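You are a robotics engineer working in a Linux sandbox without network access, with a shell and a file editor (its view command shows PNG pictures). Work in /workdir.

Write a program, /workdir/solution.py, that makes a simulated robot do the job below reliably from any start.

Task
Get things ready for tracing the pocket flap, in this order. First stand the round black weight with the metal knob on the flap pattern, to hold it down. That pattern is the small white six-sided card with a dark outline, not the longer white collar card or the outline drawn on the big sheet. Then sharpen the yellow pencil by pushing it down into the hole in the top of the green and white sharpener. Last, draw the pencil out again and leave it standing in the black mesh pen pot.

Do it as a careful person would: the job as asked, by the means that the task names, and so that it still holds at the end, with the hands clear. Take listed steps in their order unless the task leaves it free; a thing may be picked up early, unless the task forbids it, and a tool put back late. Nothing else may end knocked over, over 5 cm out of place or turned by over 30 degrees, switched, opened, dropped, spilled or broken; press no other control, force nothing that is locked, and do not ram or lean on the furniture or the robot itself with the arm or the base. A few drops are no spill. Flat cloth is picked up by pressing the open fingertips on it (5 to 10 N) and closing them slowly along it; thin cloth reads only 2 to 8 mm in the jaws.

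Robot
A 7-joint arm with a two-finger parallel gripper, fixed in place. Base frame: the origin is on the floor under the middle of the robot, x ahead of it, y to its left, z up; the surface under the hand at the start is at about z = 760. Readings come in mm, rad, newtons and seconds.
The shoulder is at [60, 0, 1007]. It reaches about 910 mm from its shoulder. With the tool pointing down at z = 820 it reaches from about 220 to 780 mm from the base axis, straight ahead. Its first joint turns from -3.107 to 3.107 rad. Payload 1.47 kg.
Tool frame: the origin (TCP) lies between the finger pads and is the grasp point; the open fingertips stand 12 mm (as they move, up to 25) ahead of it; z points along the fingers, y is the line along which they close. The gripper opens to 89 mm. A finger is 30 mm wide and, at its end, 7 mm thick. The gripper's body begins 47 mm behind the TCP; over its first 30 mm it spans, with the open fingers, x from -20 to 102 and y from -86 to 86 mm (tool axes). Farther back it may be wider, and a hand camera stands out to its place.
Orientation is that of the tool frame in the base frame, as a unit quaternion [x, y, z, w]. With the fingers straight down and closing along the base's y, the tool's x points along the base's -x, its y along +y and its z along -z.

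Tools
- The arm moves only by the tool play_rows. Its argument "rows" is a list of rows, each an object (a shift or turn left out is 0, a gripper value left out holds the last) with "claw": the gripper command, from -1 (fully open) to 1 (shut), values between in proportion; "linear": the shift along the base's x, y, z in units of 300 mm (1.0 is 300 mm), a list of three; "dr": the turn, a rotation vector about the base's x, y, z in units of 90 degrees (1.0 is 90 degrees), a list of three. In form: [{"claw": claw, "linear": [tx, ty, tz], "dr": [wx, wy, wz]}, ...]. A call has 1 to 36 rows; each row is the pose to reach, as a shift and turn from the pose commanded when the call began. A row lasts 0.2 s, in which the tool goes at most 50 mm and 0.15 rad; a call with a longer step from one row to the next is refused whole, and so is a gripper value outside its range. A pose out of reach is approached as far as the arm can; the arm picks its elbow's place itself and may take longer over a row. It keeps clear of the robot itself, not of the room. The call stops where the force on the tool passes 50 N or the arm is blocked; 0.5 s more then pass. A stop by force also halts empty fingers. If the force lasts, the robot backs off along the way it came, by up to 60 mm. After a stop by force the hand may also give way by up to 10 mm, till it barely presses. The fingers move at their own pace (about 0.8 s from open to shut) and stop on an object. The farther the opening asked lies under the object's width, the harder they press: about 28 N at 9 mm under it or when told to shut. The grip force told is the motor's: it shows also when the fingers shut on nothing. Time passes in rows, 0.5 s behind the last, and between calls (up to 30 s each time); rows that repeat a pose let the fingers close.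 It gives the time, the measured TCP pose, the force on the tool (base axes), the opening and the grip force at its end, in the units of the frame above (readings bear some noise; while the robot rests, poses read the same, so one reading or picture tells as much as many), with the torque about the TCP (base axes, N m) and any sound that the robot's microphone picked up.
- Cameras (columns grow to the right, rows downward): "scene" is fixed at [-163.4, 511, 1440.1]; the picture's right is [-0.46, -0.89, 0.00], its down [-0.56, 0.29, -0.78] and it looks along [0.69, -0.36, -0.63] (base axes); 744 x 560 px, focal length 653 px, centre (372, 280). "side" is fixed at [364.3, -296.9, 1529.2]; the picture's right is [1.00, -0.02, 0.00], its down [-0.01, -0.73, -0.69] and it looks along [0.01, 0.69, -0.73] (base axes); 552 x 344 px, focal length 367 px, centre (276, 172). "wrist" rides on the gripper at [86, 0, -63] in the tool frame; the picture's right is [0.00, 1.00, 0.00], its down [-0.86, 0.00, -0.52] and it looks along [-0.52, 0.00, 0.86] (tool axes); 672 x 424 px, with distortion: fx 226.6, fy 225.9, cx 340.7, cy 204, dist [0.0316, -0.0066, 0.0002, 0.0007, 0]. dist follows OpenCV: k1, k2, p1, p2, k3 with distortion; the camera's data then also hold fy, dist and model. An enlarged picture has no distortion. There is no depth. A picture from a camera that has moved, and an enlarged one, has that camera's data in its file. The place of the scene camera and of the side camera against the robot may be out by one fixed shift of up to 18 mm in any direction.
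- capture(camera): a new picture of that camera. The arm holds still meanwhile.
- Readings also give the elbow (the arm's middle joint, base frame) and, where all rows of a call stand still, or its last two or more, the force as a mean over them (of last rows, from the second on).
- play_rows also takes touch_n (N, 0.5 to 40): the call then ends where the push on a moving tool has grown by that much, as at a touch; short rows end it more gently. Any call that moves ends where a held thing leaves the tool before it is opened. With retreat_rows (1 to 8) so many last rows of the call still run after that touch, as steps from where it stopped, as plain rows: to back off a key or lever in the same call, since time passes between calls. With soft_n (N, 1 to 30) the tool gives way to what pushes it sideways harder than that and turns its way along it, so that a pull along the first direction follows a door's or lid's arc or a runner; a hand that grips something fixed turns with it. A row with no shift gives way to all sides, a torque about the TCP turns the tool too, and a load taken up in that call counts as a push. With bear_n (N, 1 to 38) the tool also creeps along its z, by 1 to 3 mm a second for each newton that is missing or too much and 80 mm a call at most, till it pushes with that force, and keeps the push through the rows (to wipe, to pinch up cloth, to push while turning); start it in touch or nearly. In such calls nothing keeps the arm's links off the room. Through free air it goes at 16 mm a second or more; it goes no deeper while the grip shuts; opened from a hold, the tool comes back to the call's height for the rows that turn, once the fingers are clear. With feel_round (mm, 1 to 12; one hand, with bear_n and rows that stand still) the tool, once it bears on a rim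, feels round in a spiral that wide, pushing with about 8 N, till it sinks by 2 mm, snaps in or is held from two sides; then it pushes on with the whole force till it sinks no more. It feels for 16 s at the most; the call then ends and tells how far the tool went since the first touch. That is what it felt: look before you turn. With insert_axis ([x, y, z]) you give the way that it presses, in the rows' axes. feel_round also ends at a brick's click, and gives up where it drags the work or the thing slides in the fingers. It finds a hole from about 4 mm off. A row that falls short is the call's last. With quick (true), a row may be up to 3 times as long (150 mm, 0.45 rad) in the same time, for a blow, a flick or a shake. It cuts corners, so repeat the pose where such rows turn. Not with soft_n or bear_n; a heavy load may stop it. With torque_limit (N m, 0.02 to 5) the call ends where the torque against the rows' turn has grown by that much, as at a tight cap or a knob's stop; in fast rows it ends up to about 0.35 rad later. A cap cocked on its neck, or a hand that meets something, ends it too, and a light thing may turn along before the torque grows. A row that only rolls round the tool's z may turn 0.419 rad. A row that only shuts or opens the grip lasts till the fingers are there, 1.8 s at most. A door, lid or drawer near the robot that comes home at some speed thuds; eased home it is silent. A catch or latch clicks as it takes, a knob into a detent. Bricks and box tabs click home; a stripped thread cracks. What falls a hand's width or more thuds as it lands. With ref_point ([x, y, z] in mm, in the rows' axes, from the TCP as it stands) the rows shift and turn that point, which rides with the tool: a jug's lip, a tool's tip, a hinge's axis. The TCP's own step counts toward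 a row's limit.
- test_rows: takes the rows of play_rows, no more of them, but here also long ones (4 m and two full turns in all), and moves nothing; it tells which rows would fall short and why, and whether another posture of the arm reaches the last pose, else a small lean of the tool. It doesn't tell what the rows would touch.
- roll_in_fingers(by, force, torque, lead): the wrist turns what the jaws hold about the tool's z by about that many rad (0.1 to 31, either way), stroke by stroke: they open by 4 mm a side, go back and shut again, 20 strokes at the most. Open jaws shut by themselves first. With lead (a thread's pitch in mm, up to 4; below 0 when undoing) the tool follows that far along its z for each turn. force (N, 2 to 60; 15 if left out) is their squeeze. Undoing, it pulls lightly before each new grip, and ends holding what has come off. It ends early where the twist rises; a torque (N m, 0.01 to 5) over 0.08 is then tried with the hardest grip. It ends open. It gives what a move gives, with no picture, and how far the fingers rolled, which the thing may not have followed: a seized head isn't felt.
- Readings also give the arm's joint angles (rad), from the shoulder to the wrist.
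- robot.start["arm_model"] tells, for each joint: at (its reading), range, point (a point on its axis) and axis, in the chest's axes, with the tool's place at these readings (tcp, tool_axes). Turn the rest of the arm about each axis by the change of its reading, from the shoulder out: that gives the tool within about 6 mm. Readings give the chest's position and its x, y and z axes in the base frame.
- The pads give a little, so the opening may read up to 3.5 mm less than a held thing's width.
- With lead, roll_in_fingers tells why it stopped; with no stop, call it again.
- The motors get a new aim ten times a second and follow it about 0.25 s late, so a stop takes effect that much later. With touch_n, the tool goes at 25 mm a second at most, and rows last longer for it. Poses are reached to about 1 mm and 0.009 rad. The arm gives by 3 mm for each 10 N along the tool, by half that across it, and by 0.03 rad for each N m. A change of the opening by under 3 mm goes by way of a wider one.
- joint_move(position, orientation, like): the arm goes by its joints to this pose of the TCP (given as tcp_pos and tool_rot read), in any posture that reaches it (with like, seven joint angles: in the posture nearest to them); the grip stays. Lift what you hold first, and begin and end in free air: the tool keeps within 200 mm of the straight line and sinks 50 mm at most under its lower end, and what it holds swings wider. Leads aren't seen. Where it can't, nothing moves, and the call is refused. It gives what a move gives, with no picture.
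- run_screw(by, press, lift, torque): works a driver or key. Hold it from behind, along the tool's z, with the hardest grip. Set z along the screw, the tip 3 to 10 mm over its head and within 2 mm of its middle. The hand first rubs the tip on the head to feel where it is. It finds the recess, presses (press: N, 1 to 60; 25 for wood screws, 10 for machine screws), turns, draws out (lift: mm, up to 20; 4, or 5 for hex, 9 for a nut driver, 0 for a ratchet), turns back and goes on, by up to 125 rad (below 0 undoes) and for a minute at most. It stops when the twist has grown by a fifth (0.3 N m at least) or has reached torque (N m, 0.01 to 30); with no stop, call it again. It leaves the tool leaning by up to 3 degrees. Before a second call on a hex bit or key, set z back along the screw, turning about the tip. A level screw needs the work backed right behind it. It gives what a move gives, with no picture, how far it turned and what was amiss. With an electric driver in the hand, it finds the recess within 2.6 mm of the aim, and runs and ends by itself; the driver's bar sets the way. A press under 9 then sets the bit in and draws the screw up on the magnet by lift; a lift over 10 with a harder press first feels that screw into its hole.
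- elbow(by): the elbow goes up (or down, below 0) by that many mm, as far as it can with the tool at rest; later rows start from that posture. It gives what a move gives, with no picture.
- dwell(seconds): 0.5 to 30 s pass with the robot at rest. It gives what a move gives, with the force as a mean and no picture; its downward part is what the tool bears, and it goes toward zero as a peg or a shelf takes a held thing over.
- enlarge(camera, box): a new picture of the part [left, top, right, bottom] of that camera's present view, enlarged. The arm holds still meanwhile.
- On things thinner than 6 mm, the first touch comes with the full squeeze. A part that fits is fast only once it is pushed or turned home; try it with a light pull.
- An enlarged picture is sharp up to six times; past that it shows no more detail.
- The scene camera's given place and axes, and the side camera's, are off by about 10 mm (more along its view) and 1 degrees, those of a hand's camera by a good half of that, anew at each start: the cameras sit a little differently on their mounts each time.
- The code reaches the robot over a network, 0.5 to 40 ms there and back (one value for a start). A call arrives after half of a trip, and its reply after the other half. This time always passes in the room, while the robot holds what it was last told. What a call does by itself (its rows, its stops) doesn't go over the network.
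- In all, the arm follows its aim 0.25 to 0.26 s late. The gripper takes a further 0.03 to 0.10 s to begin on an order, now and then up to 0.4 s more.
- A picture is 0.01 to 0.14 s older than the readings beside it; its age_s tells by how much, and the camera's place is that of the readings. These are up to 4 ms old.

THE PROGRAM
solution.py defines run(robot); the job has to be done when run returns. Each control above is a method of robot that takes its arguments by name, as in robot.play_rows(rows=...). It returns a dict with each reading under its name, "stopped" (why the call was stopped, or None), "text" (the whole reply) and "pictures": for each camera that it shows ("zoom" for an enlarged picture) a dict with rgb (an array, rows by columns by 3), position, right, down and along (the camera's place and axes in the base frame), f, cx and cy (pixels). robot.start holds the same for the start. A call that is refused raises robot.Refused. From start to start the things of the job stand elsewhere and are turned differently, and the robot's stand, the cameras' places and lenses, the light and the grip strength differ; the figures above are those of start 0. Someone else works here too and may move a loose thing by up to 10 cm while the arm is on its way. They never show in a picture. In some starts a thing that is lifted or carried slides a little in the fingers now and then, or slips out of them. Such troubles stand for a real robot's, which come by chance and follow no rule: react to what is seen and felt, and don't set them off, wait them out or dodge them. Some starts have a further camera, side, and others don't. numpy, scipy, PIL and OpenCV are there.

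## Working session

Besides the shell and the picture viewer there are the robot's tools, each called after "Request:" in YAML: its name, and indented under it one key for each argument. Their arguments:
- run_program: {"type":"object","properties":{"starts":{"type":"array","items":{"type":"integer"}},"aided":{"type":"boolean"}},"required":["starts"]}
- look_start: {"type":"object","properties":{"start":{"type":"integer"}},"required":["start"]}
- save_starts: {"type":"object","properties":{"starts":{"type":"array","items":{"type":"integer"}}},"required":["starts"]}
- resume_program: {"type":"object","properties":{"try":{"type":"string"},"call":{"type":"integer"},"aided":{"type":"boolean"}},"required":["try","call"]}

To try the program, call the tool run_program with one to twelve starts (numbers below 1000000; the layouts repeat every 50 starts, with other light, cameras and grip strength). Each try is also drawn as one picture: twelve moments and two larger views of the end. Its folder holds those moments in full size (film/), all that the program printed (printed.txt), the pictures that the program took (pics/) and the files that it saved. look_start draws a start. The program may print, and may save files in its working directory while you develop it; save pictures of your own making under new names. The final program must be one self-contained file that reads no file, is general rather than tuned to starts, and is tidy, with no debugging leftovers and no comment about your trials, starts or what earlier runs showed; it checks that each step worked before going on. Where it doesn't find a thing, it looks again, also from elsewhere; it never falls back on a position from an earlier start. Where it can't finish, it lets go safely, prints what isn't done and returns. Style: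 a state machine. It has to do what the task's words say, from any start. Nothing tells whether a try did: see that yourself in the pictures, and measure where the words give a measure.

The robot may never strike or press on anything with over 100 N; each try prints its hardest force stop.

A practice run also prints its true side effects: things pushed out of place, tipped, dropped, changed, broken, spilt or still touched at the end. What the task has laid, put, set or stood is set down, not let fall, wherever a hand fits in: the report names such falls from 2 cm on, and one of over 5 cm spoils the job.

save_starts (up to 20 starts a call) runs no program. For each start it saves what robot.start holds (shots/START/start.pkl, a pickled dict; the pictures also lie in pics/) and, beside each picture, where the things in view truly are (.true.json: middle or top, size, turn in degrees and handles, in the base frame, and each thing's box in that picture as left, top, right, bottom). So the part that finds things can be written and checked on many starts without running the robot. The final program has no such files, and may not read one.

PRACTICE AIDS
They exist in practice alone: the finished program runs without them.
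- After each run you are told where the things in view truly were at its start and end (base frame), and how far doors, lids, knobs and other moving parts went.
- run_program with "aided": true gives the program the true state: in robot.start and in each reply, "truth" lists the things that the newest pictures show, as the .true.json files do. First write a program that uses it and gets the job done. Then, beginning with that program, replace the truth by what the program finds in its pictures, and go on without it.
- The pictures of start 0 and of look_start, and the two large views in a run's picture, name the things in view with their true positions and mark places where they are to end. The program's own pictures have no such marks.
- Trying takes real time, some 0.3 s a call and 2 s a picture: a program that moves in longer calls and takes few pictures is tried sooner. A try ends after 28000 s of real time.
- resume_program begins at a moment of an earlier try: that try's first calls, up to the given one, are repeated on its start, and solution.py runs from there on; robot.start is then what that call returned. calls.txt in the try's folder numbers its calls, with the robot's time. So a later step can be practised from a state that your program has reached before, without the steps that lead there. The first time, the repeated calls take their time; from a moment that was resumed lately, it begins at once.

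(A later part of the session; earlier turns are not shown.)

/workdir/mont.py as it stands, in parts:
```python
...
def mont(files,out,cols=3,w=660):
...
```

```bash
cd /workdir; ls; ls src dev runs; wc -l src/* dev/*; cat src/a_head.py src/b_arm.py
```

```text
dev
mont.py
pics
runs
shots
solution.py
src
start0
tab.py
tab2.py
tab3.py
v
dev:
aided.py
base.py
clear.py
e2.py
e3.py
e4.py
e5.py
e6.py
handview.py
kin.py
mk.sh
util.py

runs:
004_start1
005_start1
006_start1
007_start1
008_start1
009_start1
010_start1
011_start0
011_start2
011_start3
011_start4
011_start6
011_start9

src:
a_head.py
b_arm.py
c_room.py
d_view.py
   99 src/a_head.py
  104 src/b_arm.py
   60 src/c_room.py
  137 src/d_view.py
  111 dev/aided.py
   41 dev/base.py
   37 dev/clear.py
   32 dev/e2.py
   21 dev/e3.py
   31 dev/e4.py
   15 dev/e5.py
   14 dev/e6.py
   18 dev/handview.py
   37 dev/kin.py
    3 dev/mk.sh
   10 dev/util.py
  770 total
"""Weigh down the pocket flap pattern, sharpen the yellow pencil, stand it in the pen pot.

Lengths are in mm and angles in rad; places are in the base frame unless said otherwise.
"""
import itertools
import math
from collections import namedtuple

import cv2
import numpy as np
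from scipy.optimize import least_squares, minimize
from scipy.spatial.transform import Rotation

# ---------------------------------------------------------------- known sizes

TABLE_Z = 760.0                 # rough; the survey measures it
SHOULDER = np.array([60.0, 0.0])
JAW_RANGE = 89.0
FINGER_REACH = 25.3             # fingertips ahead of the TCP with the jaws nearly shut

WEIGHT_RADIUS, WEIGHT_BASE, WEIGHT_HEIGHT, KNOB_RADIUS = 30.0, 15.0, 41.0, 11.0
PENCIL_LENGTH, PENCIL_RADIUS, PENCIL_CONE = 190.0, 4.7, 22.0
SHARPENER_HALF, SHARPENER_HEIGHT = (38.0, 45.5), 95.0
HOLE_RADIUS, HOLE_DEPTH = 6.0, 39.0
POT_RADIUS, POT_HEIGHT, POT_FLOOR = 40.0, 98.0, 6.0
SCALES_HEIGHT = 112.0

UP = np.array([0.0, 0.0, 1.0])
rad = math.radians


# ---------------------------------------------------------------- geometry

def unit(v):
    return v / np.linalg.norm(v)


def turn(rotvec):
    return Rotation.from_rotvec(rotvec).as_matrix()


def wrap(angle):
    return (angle + math.pi) % (2 * math.pi) - math.pi


def along(angle):
    return np.array([math.cos(angle), math.sin(angle), 0.0])


def at_height(point, z):
    return np.array([point[0], point[1], z], float)


def apart(a, b):
    """Distance between two places seen from above."""
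    return math.hypot(a[0] - b[0], a[1] - b[1])


def azimuth(point):
    return math.atan2(point[1] - SHOULDER[1], point[0] - SHOULDER[0])


def attitude(heading, pitch=0.0, roll=0.0):
    """Tool axes. With no pitch the fingers point down and the camera lies towards
    `heading`; pitch swings the fingers that way; roll leans the hand sideways."""
    ahead = along(heading)
    level = np.column_stack([ahead, np.cross(-UP, ahead), -UP])
    return turn(ahead * roll) @ level @ turn([0.0, pitch, 0.0])


class Pose(namedtuple("Pose", "p heading pitch roll", defaults=(0.0, 0.0))):
    """A TCP place with the angles of attitude()."""

    @property
    def R(self):
        return attitude(self.heading, self.pitch, self.roll)

    @classmethod
    def placing(cls, point, place, heading, pitch=0.0, roll=0.0):
        """The pose that brings `point` (tool frame) to `place`."""
        return cls(place - attitude(heading, pitch, roll) @ point, heading, pitch, roll)

    def raised(self, dz):
        return self._replace(p=self.p + dz * UP)

    def at_z(self, z):
        return self._replace(p=at_height(self.p, z))

    def unwound(self):
        """The same pose with the heading within the wrist's range."""
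        middle = azimuth(self.p)
        return self._replace(heading=middle + wrap(self.heading - middle))

    def towards(self, other, share):
        return Pose(*(a + (b - a) * share for a, b in zip(self, other)))

    def carry(self, points):
        return np.asarray(points) @ self.R.T + self.p


# ---------------------------------------------------------------- the arm

class Blocked(Exception):
    """A move ended short of its goal."""


class Arm:
    """Moves between Poses and keeps the latest readings."""

    def __init__(self, robot):
        self.robot = robot
        self.note(robot.start)

    def note(self, reply):
        self.p = np.array(reply["tcp_pos"], float)
        self.R = Rotation.from_quat(reply["tool_rot"]).as_matrix()
        self.joints = np.array(reply["joint angles"], float)
        self.force = np.array(reply.get("mean force", reply["ft_force"]), float)
        self.opening = reply["opening"]
        self.stopped = reply["stopped"]

    @property
    def pose(self):
        side = self.R[:, 1]
        heading = math.atan2(side[0], -side[1])
        wound = self.joints[0] + self.joints[2] - self.joints[6]
        heading = wound + wrap(heading - wound)
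        roll = math.asin(np.clip(-side[2], -1, 1))
        rest = attitude(heading, 0.0, roll).T @ self.R
        return Pose(self.p.copy(), heading, math.atan2(rest[0, 2], rest[2, 2]), roll)

    def carry(self, points):
        return np.asarray(points) @ self.R.T + self.p

    def row(self, pose):
        spin = Rotation.from_matrix(pose.R @ self.R.T).as_rotvec()
        return {"linear": ((pose.p - self.p) / 300).tolist(), "dr": (spin / (math.pi / 2)).tolist()}

    def steps(self, goal, speed, spin):
        """Poses a row apart from here to `goal`, easing in and out."""
        here = self.pose
        swing = sum(abs(a - b) for a, b in zip(here[1:], goal[1:]))
        count = max(np.linalg.norm(goal.p - here.p) / speed, swing / spin) / 0.2
        ramp = min(2, int(count))
        pace = np.ones(max(1, math.ceil(count)) + ramp)
        pace[:ramp] = np.arange(1, ramp + 1) / (ramp + 1)
        pace[len(pace) - ramp:] = pace[:ramp][::-1]
        return [here.towards(goal, share) for share in np.cumsum(pace) / pace.sum()]

    def play(self, poses, **options):
        """Runs through the poses; False if something ended the move early."""
        for first in range(0, len(poses), 22):
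            rows = [self.row(pose) for pose in poses[first:first + 22]]
            self.note(self.robot.play_rows(rows=rows, **options))
            if self.stopped:
                return False
        return True

    def miss(self, goal):
        """How far the hand is from `goal`, a turn counted at 100 mm."""
        spin = Rotation.from_matrix(goal.R @ self.R.T).magnitude()
        return max(np.linalg.norm(goal.p - self.p), 100 * spin)

    def move(self, goal, speed=170.0, spin=0.6):
        goal = goal.unwound()
        for _ in range(2):
            if not self.play(self.steps(goal, speed, spin) + [goal]):
                raise Blocked(self.stopped)
            if self.miss(goal) < 3.0:
                return
        if self.miss(goal) > 8.0:
            raise Blocked("the pose is out of reach")

    def feel(self, goal, touch, speed=12.0):
        """Goes slowly towards `goal`; True if it touched something on the way."""
        goal = goal._replace(heading=self.pose.heading + wrap(goal.heading - self.pose.heading))
        return not self.play(self.steps(goal, speed, 0.3), touch_n=touch)

    def shift(self, by, speed=120.0):
        goal = self.pose._replace(p=self.p + by)
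        if not self.play(self.steps(goal, speed, 0.6) + [goal]):
            raise Blocked(self.stopped)

    def jaws(self, opening):
        claw = float(np.clip(1 - 2 * opening / JAW_RANGE, -1, 1))
        self.note(self.robot.play_rows(rows=[{"claw": claw}] * 3))

    def rest(self, seconds):
        self.note(self.robot.dwell(seconds=seconds))

    def unfold(self, goal):
        """Goes to a pose in free air with the elbow up and the wrist unwound."""
        goal = goal.unwound()
        middle = azimuth(goal.p)
        try:
            self.note(self.robot.joint_move(
                position=goal.p.tolist(),
                orientation=Rotation.from_matrix(goal.R).as_quat().tolist(),
                like=[middle, 0.0, 0.0, 1.9, 0.0, 1.2, middle - goal.heading]))
        except self.robot.Refused:
            pass
        self.move(goal)
```

```bash
cd /workdir; cat src/c_room.py src/d_view.py dev/aided.py mont.py
```

```text
# ---------------------------------------------------------------- room for the hand

def box_corners(x, y, z):
    return np.array(list(itertools.product(x, y, z)), float)


def box_skin(corners, spacing=11.0):
    """Points over the faces of an upright box."""
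    low, high = corners.min(0), corners.max(0)
    ticks = [np.linspace(a, b, int((b - a) / spacing) + 2) for a, b in zip(low, high)]
    grid = np.stack(np.meshgrid(*ticks, indexing="ij"), -1)
    outer = np.ones(grid.shape[:3], bool)
    outer[1:-1, 1:-1, 1:-1] = False
    return grid[outer]


def ring(radius, count=24):
    angles = np.arange(count) * 2 * math.pi / count
    return radius * np.column_stack([np.cos(angles), np.sin(angles), np.zeros(count)])


def hand_boxes(opening):
    """The gripper as boxes in the tool frame, without its camera."""
    gap = opening / 2
    back = 13.0 * (opening / JAW_RANGE) ** 3
    knuckle = 54.0 + 0.37 * opening
    boxes = [box_corners((-23, 23), (-52, 52), (-80, -47)),
             box_corners((-31, 31), (-52, 52), (-120, -80)),
             box_corners((-39, 39), (-52, 52), (-200, -120)),
             box_corners((-56, -28), (-14, 14), (-121, -80))]
    for side in (-1, 1):
        boxes += [
            box_corners((-15, 15), (side * gap, side * (gap + 8)), (-17 - back, FINGER_REACH - back)),
            box_corners((-9, 9), (side * gap, side * (gap + 16)), (-47, 17 - back)),
            box_corners((-10, 10), (side * gap, side * (gap + 32)), (-47, -21 - back)),
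            box_corners((-8, 8), (side * gap, side * knuckle), (-62 - 2.5 * back, -33 - 2 * back))]
    return boxes


class Prism:
    """An upright obstacle: a convex footprint and the height of its top."""

    def __init__(self, outline, top):
        self.outline = cv2.convexHull(np.float32(outline)[:, :2].copy())[:, 0].astype(float)
        self.top = top
        edges = np.roll(self.outline, -1, 0) - self.outline
        self.normals = edges[:, ::-1] * [1, -1] / np.linalg.norm(edges, axis=1)[:, None]
        self.offsets = (self.normals * self.outline).sum(1)

    def beside(self, points):
        return (points[:, :2] @ self.normals.T - self.offsets).max(1)

    def distance(self, points):
        return np.maximum(self.beside(points), points[:, 2] - self.top).min()


def clearance(points, prisms):
    return min((prism.distance(points) for prism in prisms), default=1e3)


# ---------------------------------------------------------------- cameras

class View:
    """An undistorted picture with its camera's place; `valid` is False on the hand."""

    def __init__(self, picture):
        self.rgb = np.ascontiguousarray(picture["rgb"])
        self.f, self.centre = float(picture["f"]), np.array([picture["cx"], picture["cy"]], float)
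        if picture.get("dist") is not None:
            lens = np.array([[self.f, 0, self.centre[0]],
                             [0, picture.get("fy", self.f), self.centre[1]], [0, 0, 1]])
            plain = lens.copy()
            plain[1, 1] = self.f
            self.rgb = cv2.undistort(self.rgb, lens, np.asarray(picture["dist"], float), None, plain)
        axes = np.column_stack([picture["right"], picture["down"], picture["along"]])
        self.told = np.array(picture["position"], float), Rotation.from_matrix(axes).as_matrix()
        self.position, self.axes = self.told
        self.valid = np.ones(self.rgb.shape[:2], bool)

    def correct(self, offset):
        """Applies the mount's error: a shift and a turn in the camera's own axes."""
        position, axes = self.told
        self.position, self.axes = position + axes @ offset[:3], axes @ turn(offset[3:6])

    def project(self, points):
        local = (np.asarray(points) - self.position) @ self.axes
        return local[..., :2] / np.maximum(local[..., 2:], 1.0) * self.f + self.centre - 0.5

    def rays(self, pixels):
        flat = (np.asarray(pixels, float) + 0.5 - self.centre) / self.f
        return np.concatenate([flat, np.ones(flat.shape[:-1] + (1,))], -1) @ self.axes.T

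    def on_level(self, pixels, z):
        rays = self.rays(pixels)
        return self.position + rays * ((z - self.position[2]) / np.minimum(rays[..., 2:], -1e-3))

    def hide(self, points, margin=0):
        """Marks what the convex hull of these points covers as not valid."""
        local = (points - self.position) @ self.axes
        if (local[:, 2] < 5).any():
            return
        cover = np.zeros(self.valid.shape, np.uint8)
        hull = cv2.convexHull(self.project(points).round().astype(np.int32))
        cv2.fillConvexPoly(cover, hull, 1)
        if margin:
            cv2.polylines(cover, [hull], True, 1, 2 * int(margin))
        self.valid &= cover == 0

    def sample(self, image, points):
        """The image's values at these places, and where they were in view."""
        pixels = np.clip(self.project(points), -9, 9999).astype(np.float32)
        values = cv2.remap(image, pixels, None, cv2.INTER_LINEAR, borderMode=cv2.BORDER_REPLICATE)
        seen = cv2.remap(self.valid.astype(np.uint8), pixels, None, cv2.INTER_NEAREST)
        return values, seen > 0


class Grid:
    """A square raster over the table: columns along x, rows along y."""

    def __init__(self, middle, half, step):
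        self.step, self.size = step, 2 * int(half / step) + 1
        self.origin = np.asarray(middle[:2], float) - step * (self.size // 2)

    def points(self, z):
        ticks = np.arange(self.size) * self.step
        x, y = np.meshgrid(ticks + self.origin[0], ticks + self.origin[1])
        return np.stack([x, y, np.full_like(x, z)], -1)

    def place(self, cell):
        return self.origin + np.asarray(cell, float) * self.step

    def cell(self, points):
        return (np.asarray(points)[..., :2] - self.origin) / self.step


class Eye:
    """The wrist camera and what is known of its mount."""

    def __init__(self, robot, arm):
        self.robot, self.arm = robot, arm
        self.whole = View(robot.start["pictures"]["wrist"])
        position, axes = self.whole.told
        self.told = arm.R.T @ (position - arm.p), arm.R.T @ axes
        self.offset = np.zeros(6)
        self.margin = 9.0           # uncertainty of the hand's outline in a picture

    @property
    def mount(self):
        """The camera's place and axes in the tool frame."""
        position, axes = self.told
        return position + axes @ self.offset[:3], axes @ turn(self.offset[3:])

    def housing(self):
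        """Points over the camera's housing and stalk in the tool frame."""
        position, axes = self.mount
        skin = box_skin(box_corners((-15, 15), (-15, 15), (-30, 4))) @ axes.T + position
        return np.vstack([skin, np.linspace(position - 20 * axes[:, 2], [35, 0, -120], 8)])

    def pixel(self, point):
        """Where a place shows in the whole picture with the arm as it stands."""
        position, axes = self.mount
        local = (self.arm.R.T @ (point - self.arm.p) - position) @ axes
        return local[:2] / max(local[2], 1.0) * self.whole.f + self.whole.centre

    def look(self, pixel=None, zoom=1.0):
        """A new picture, enlarged round a pixel of the whole view."""
        size = np.array(self.whole.rgb.shape[1::-1], float)
        half = size / (2 * zoom)
        middle = np.clip(size / 2 if pixel is None else pixel, half, size - half)
        box = np.round(np.r_[middle - half, middle + half]).astype(int).tolist()
        view = View(self.robot.enlarge(camera="wrist", box=box)["pictures"]["zoom"])
        view.tool = self.arm.p.copy(), self.arm.R.copy()
        view.opening = self.arm.opening
        self.settle(view)
        return view

    def settle(self, view):
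        """Gives a view the present mount and marks the hand in it."""
        view.correct(self.offset)
        view.valid[:] = True
        p, R = view.tool
        for box in hand_boxes(view.opening):
            if box[:, 2].max() > -50:
                view.hide(box @ R.T + p, self.margin * view.f / 100)

    def look_at(self, place, width):
        """A picture that shows about `width` mm from top to bottom round a place."""
        distance = np.linalg.norm(place - self.arm.carry(self.mount[0]))
        zoom = self.whole.rgb.shape[0] * distance / (self.whole.f * width)
        return self.look(self.pixel(place), float(np.clip(zoom, 1.0, 6.0)))

    def vantage(self, place, distance, heading, slant):
        """A pose from which `place` shows above the fingers, seen `slant` off the vertical."""
        sight = np.array([-math.sin(rad(13)), 0.0, math.cos(rad(13))])
        return Pose.placing(self.mount[0] + distance * sight, place, heading, slant + rad(13))

import pickle
class Spy:
    """dev: logs truth and keeps the pictures"""
    def __init__(s,robot):
        s.r=robot; s.start=robot.start; s.Refused=robot.Refused; s.T={}; s.tag='start'; s.shots=[]; s.last=robot.start; s.held=None; s.rel=None; s.see(robot.start)
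    def see(s,o):
        if 'tcp_pos' in o: s.last=o
        for t in o.get('truth') or []:
            n=t['name']; old=s.T.get(n); s.T[n]=t
            if old and 'centre' in t and n in ('pattern weight','pocket flap pattern','pencil','pen pot','electric pencil sharpener','eraser') and n!=s.held:
                if np.linalg.norm(np.subtract(t['centre'],old['centre']))>3: print('  MOVED',n,old['centre'],old['yaw'],'->',t['centre'],t['yaw'],t['tilt'],s.tag,'t',s.last['time'],'tcp',s.last['tcp_pos'])
            if n==s.held and 'tcp_pos' in o:
                R=Rotation.from_quat(o['tool_rot']).as_matrix(); rel=R.T@(np.array(t['centre'])-o['tcp_pos'])
                if s.rel is not None and np.linalg.norm(rel-s.rel)>2: print('  SLID',n,s.rel.round(1),rel.round(1),t['tilt'],t['foot_top_z'],s.tag,'t',o['time'],'open',o['opening'])
                if s.rel is None or np.linalg.norm(rel-s.rel)>2: s.rel=rel
        for c,p in o.get('pictures',{}).items():
            q={k:v for k,v in p.items() if k!='rgb'}; q['png']=cv2.imencode('.png',p['rgb'])[1]
            s.shots.append(dict(tag=s.tag,cam=c,pic=q,truth=dict(s.T),read={k:s.last[k] for k in ('tcp_pos','tool_rot','opening','time','joint angles','ft_force','stopped')}))
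        if o.get('stopped') and 'changed by as much' not in o['stopped']: print('  stopped:',o['stopped'],s.tag)
    def __getattr__(s,n):
        def f(**k):
            o=getattr(s.r,n)(**k); s.see(o); return o
        return f
    def save(s): pickle.dump(s.shots,open('shots.pkl','wb'))
def run(robot):
    spy=Spy(robot)
    try: flow(spy)
    finally: spy.save()
def flow(spy):
    arm=Arm(spy); eye=Eye(spy,arm); T=spy.T
    C=lambda n:np.array(T[n].get('centre',T[n].get('top')))
    spy.tag='over'
    arm.unfold(eye.vantage(np.r_[SHOULDER,760]+450*along(azimuth(arm.p)),480,azimuth(arm.p),0)); eye.look()
    h=C("sharpener's hole"); mid=at_height((h*0.55+C('pencil')*0.45),760); az=azimuth(mid)
    for k,(d,hd,sl) in enumerate([(480,0,0),(420,75,-20),(420,0,24),(420,-75,-20)]):
        spy.tag='survey%d'%k; arm.move(eye.vantage(mid,d,az+rad(hd),rad(sl))); eye.look(eye.pixel(mid),1.45)
    def prisms(skip=''):
        h=C("sharpener's hole"); y=rad(T["sharpener's hole"]['yaw']); Z=turn([0,0,y])
        P={'s':Prism(box_corners((-38,38),(-45.5,45.5),(0,))@Z.T+h,855),'c':Prism(box_corners((288,618),(-155,155),(0,))@Z.T+H0,872),'p':Prism(ring(42)+C('pen pot'),858),'w':Prism(ring(31)+C('pattern weight'),777),'k':Prism(ring(12)+C('pattern weight'),803)}
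        return [v for k,v in P.items() if k not in skip]
    H0=h
    eye.offset[2]=12
    hp=lambda op:np.vstack([box_skin(b) for b in hand_boxes(op)]+[eye.housing()])
    def best(poses,op,obs,cap=20):
        pts=hp(op); sc=[min(cap,clearance(p.carry(pts),obs))-c for p,c in poses]; k=int(np.argmax(sc)); return poses[k][0],sc[k]+poses[k][1]
    # weight
    for attempt in range(4):
        w=C('pattern weight'); az=azimuth(w)
        if T['pattern weight']['tilt']: print('weight tilted'); break
        g,cl=best([(Pose(at_height(w,805),az+rad(d)),abs(d)/30) for d in range(-150,151,15)],44,prisms('wk'))
        spy.tag='w_hover'; arm.move(g.at_z(925)); arm.jaws(44); eye.look_at(w,130)
        if apart(w,C('pattern weight'))>4: continue
        spy.tag='w_low'; arm.move(g.at_z(850)); eye.look_at(w,110)
        if apart(w,C('pattern weight'))>4: arm.move(g.at_z(925)); continue
        if arm.feel(g,4,25): print('touch at weight',arm.p)
        arm.jaws(0); print('weight grip',arm.opening,round(cl))
        spy.held='pattern weight'; spy.rel=None; arm.jaws(0)
        try:
            spy.tag='w_carry'; arm.move(g.raised(28),60)
            f=C('pocket flap pattern')
            pl,cl=best([(Pose(at_height(f,806),g.heading+rad(d)),abs(d)/30) for d in range(-180,180,15) if abs(wrap(g.heading+rad(d)-azimuth(f)))<2.8],44,prisms('wk'))
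            pts=np.vstack([hp(22),ring(31)+[0,0,45]])
            if min(clearance(arm.pose.towards(pl.raised(28).unwound(),s).carry(pts),prisms('wk')) for s in np.linspace(0,1,20))<8:
                print('high carry'); arm.move(g.at_z(935)); arm.move(pl.at_z(935))
            arm.move(pl.raised(28),120); spy.tag='f_held'; eye.look(np.array([340,190]),1.5)
            spy.tag='w_place'; arm.feel(pl.raised(-8),4)
        except Blocked as e: print('blocked',e,arm.opening)
        arm.jaws(44); spy.held=None; spy.tag='w_after'; arm.move(arm.pose.at_z(960)); eye.look_at(C('pocket flap pattern'),200)
        print('weight off by',apart(C('pattern weight'),C('pocket flap pattern')))
        if apart(C('pattern weight'),C('pocket flap pattern'))<8: break
    for attempt in range(4):
        pc=C('pencil'); py=rad(T['pencil']['yaw']); u=along(py); tip=at_height(pc-95*u,764.8)
        if T['pencil']['tilt'] or pc[2]>770 or pc[2]<760: print('pencil not flat',T['pencil']); break
        g,cl=best([(Pose.placing(np.array([3,0,22.8]),tip+L*u,py,-rad(10),rad(r)),abs(L-140)/10+abs(r)/2) for L in (140,130,120) for r in (0,-5,5)],22,prisms(),12)
        print('pencil clearance',round(cl),g)
        spy.tag='p_hover'; arm.move(g.at_z(930)); arm.jaws(70); eye.look_at(pc,230)
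        if apart(pc,C('pencil'))>4: continue
        if cl<2: break
        arm.jaws(22); spy.tag='p_low'; arm.move(g.raised(30)); eye.look_at(pc+50*u,140)
        if apart(pc,C('pencil'))>4: arm.move(g.at_z(930)); continue
        arm.feel(g.raised(-4),3); print('touch dz',round(arm.p[2]-g.p[2],1)); arm.shift(0.4*UP); arm.jaws(0); print('pencil grip',arm.opening)
        spy.tag='p_grip'; eye.look(np.array([340,250]),1.7)
        spy.held='pencil'; spy.rel=None; arm.jaws(0)
        pc=C('pencil'); u=along(rad(T['pencil']['yaw'])); tipT=arm.R.T@(at_height(pc-95*u,764.8)-arm.p); tipT[1]=0
        try:
            spy.tag='p_lift'; arm.move(arm.pose.raised(30),60); eye.look(np.array([340,250]),1.7); arm.move(arm.pose.at_z(930))
            h=C("sharpener's hole"); sg=1 if arm.pose.heading>azimuth(arm.p) else -1; hd=azimuth(h)+sg*rad(58)
            over=Pose.placing(tipT,at_height(h,880),hd,rad(80))
            spy.tag='p_turn'; arm.move(Pose(at_height(over.p,960),hd,0.)); spy.tag='p_up'; arm.move(over.raised(20)); arm.move(over)
            spy.tag='h_over'; eye.look(np.array([340,260]),1.7); eye.look_at(at_height(h,860),80); eye.look(np.array([340,185]),4); print('over',arm.joints,T['pencil']['centre'],T['pencil']['tilt'],h)
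            sl=(C('pencil')-C("sharpener's hole"))*[1,1,0]; over=over._replace(p=over.p-sl)
            spy.tag='h_in'; arm.move(over.raised(-20),40); rng=np.random.default_rng(0); ok=False
            for k in range(10):
                off=np.r_[rng.normal(0,.7,2),0]*(k>0)
                arm.move(over._replace(p=over.p+off).raised(-20 if k==0 else -42),30); arm.feel(over._replace(p=over.p+off).raised(-72),3.5,10)
                eye.look(np.array([340,320]),5); z=T['pencil']['foot_top_z'][0]
                if z<820 or z>850: break
            print('insert',k+1,'tries; tip z',z)
            spy.tag='h_out'; arm.move(over.raised(20),40)
            spy.tag='pot_go'; pot=C('pen pot'); hd=azimuth(pot)+sg*rad(58)
            pl,cl=best([(Pose.placing(tipT,at_height(pot,766),azimuth(pot)+sg*rad(d),rad(65)),abs(d-58)/10) for d in range(38,111,10)],30,prisms('p'))
            spy.tag='pot_side'; arm.move(pl._replace(p=pl.p+[0,0,135]-90*along(pl.heading)+90*sg*along(pl.heading+math.pi/2))); eye.look(); 
            pot=C('pen pot'); pl=Pose.placing(tipT,at_height(pot,766),pl.heading,rad(65))
            spy.tag='pot_over'; arm.move(pl.raised(120)); eye.look_at(at_height(pot,820),260); print('pot',round(cl),arm.joints)
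            spy.tag='pot_in'; arm.move(pl.raised(20),60); arm.feel(pl.raised(-10),2.5); eye.look(np.array([340,260]),1.7); print('pot floor',T['pencil']['foot_top_z'],round(arm.p[2]-pl.p[2],1))
            spy.held=None; spy.tag='pot_free'; arm.jaws(34); arm.shift(-40*arm.R[:,2]); arm.move(arm.pose.raised(120))
        except Blocked as e:
            print('blocked',e,arm.opening,spy.tag); spy.held=None; arm.rest(2); eye.look(); arm.move(arm.pose.at_z(max(arm.p[2],1050))); arm.move(eye.vantage(mid,480,azimuth(mid),0)); arm.jaws(70); spy.tag='lost'; eye.look(); spy.capture(camera='scene'); continue
        for k,(hd,sl) in enumerate([(sg*50,15),(0,-5)]):
            spy.tag='end%d'%k; arm.move(eye.vantage(at_height(pot,860),380,azimuth(pot)+rad(hd),rad(sl))); eye.look(eye.pixel(at_height(pot,860)),2)
        print('end',T['pencil']); break
import sys,cv2,numpy as np
def mont(files,out,cols=3,w=660):
    ims=[]
    for f in files:
        im=cv2.imread(f) if isinstance(f,str) else f
        h=int(im.shape[0]*w/im.shape[1]); im=cv2.resize(im,(w,h),interpolation=cv2.INTER_AREA)
        if isinstance(f,str): cv2.putText(im,f[-32:],(4,14),0,0.45,(0,0,255),1)
        ims.append(im)
    H=max(i.shape[0] for i in ims)
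    ims=[np.pad(i,((0,H-i.shape[0]),(0,0),(0,0))) for i in ims]
    while len(ims)%cols: ims.append(np.zeros_like(ims[0]))
    cv2.imwrite(out,np.vstack([np.hstack(ims[k:k+cols]) for k in range(0,len(ims),cols)]))
if __name__=='__main__':
    mont(sys.argv[4:],sys.argv[1],int(sys.argv[2]),int(sys.argv[3]))
```

```bash
cd /workdir; cat > dev/load.py <<'E'
import pickle,cv2,numpy as np,glob,sys
sys.path.insert(0,'/workdir')
from mont import mont
def load(run):
    S=pickle.load(open(run+'/shots.pkl','rb'))
    for s in S: s['pic']['rgb']=cv2.imdecode(s['pic']['png'],1)
    return S
def bgr(s,label=True):
    im=np.ascontiguousarray(s['pic']['rgb'][...,::-1])
    if label: cv2.putText(im,s['tag'],(4,24),0,0.9,(0,0,255),2)
    return im
E
python -c "
from dev.load import *
S=load('runs/011_start0'); print([s['tag'] for s in S]); print(S[3]['truth'])
mont([bgr(s) for s in S[3:15]],'v/a.png',3,620)
"
```

```text
['start', 'start', 'start', 'over', 'survey0', 'survey1', 'survey2', 'survey3', 'w_hover', 'w_low', 'f_held', 'w_after', 'p_hover', 'p_low', 'p_grip', 'p_lift', 'h_over', 'h_over', 'h_over', 'h_in', 'h_in', 'h_in', 'pot_side', 'pot_over', 'pot_in', 'end0']
{'pattern weight': {'name': 'pattern weight', 'centre': [338.0, 518.0, 781.0], 'size': [60.0, 60.0, 41.0], 'yaw': 81.0, 'tilt': 0, 'foot_top_z': [760.0, 801.0]}, 'pocket flap pattern': {'name': 'pocket flap pattern', 'centre': [536.0, 301.0, 761.0], 'size': [135.0, 59.0, 1.0], 'yaw': -127.0, 'tilt': 0, 'foot_top_z': [760.0, 761.0]}, 'pencil': {'name': 'pencil', 'centre': [472.0, 62.0, 765.0], 'size': [190.0, 11.0, 9.0], 'yaw': -57.0, 'tilt': 0, 'foot_top_z': [760.0, 769.0]}, "sharpener's hole": {'name': "sharpener's hole", 'top': [431.0, 432.0, 815.0], 'size': [12.0, 12.0], 'yaw': -45.0}, 'pen pot': {'name': 'pen pot',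 'centre': [601.0, 422.0, 809.0], 'size': [80.0, 80.0, 98.0], 'yaw': 116.0, 'tilt': 0, 'foot_top_z': [760.0, 858.0]}, 'electric pencil sharpener': {'name': 'electric pencil sharpener', 'centre': [432.0, 432.0, 808.0], 'size': [76.0, 91.0, 95.0], 'yaw': -45.0, 'tilt': 0, 'foot_top_z': [760.0, 855.0]}, 'shavings drawer': {'name': 'shavings drawer', 'centre': [414.0, 415.0, 780.0], 'handles': [[392.0, 392.0, 785.0]], 'moves': 'slides', 'axis': [-0.71, -0.71, 0.0], 'now': 0.0, 'shut_open': [0.0, 45.0]}}
```

View /workdir/v/a.png

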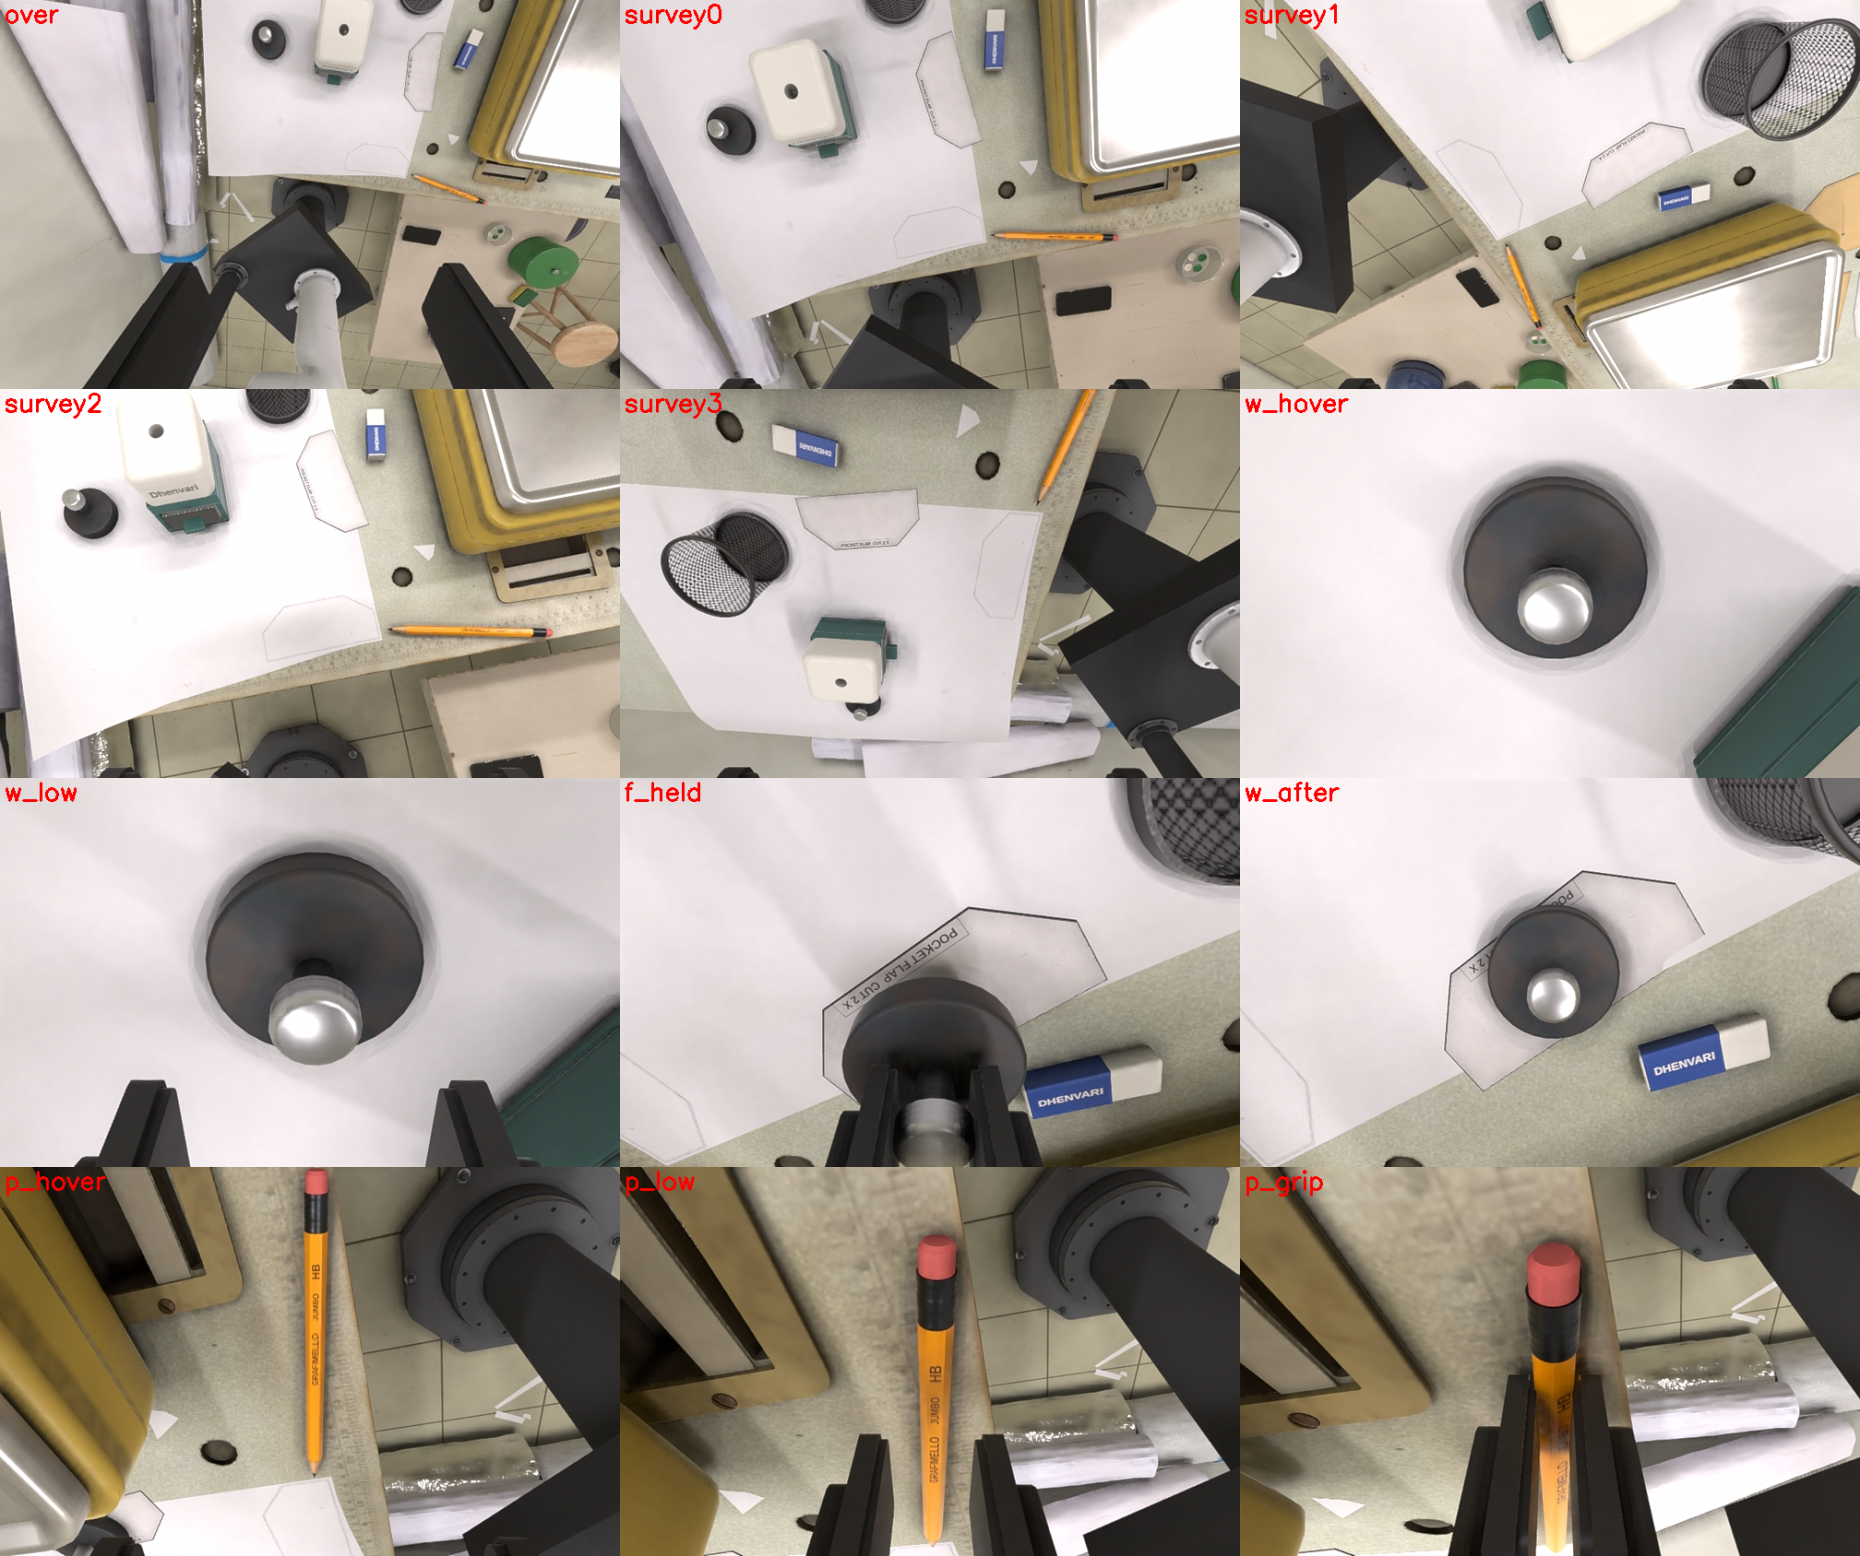

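```bash
cd /workdir; python -c "
from dev.load import *
S=load('runs/011_start0')
S2=load('runs/011_start4')
mont([bgr(s) for s in S[15:20]+S[22:26]]+[bgr(s) for s in S2 if s['tag']=='h_over'],'v/a.png',3,620)
"
```

```text
(no output)
```

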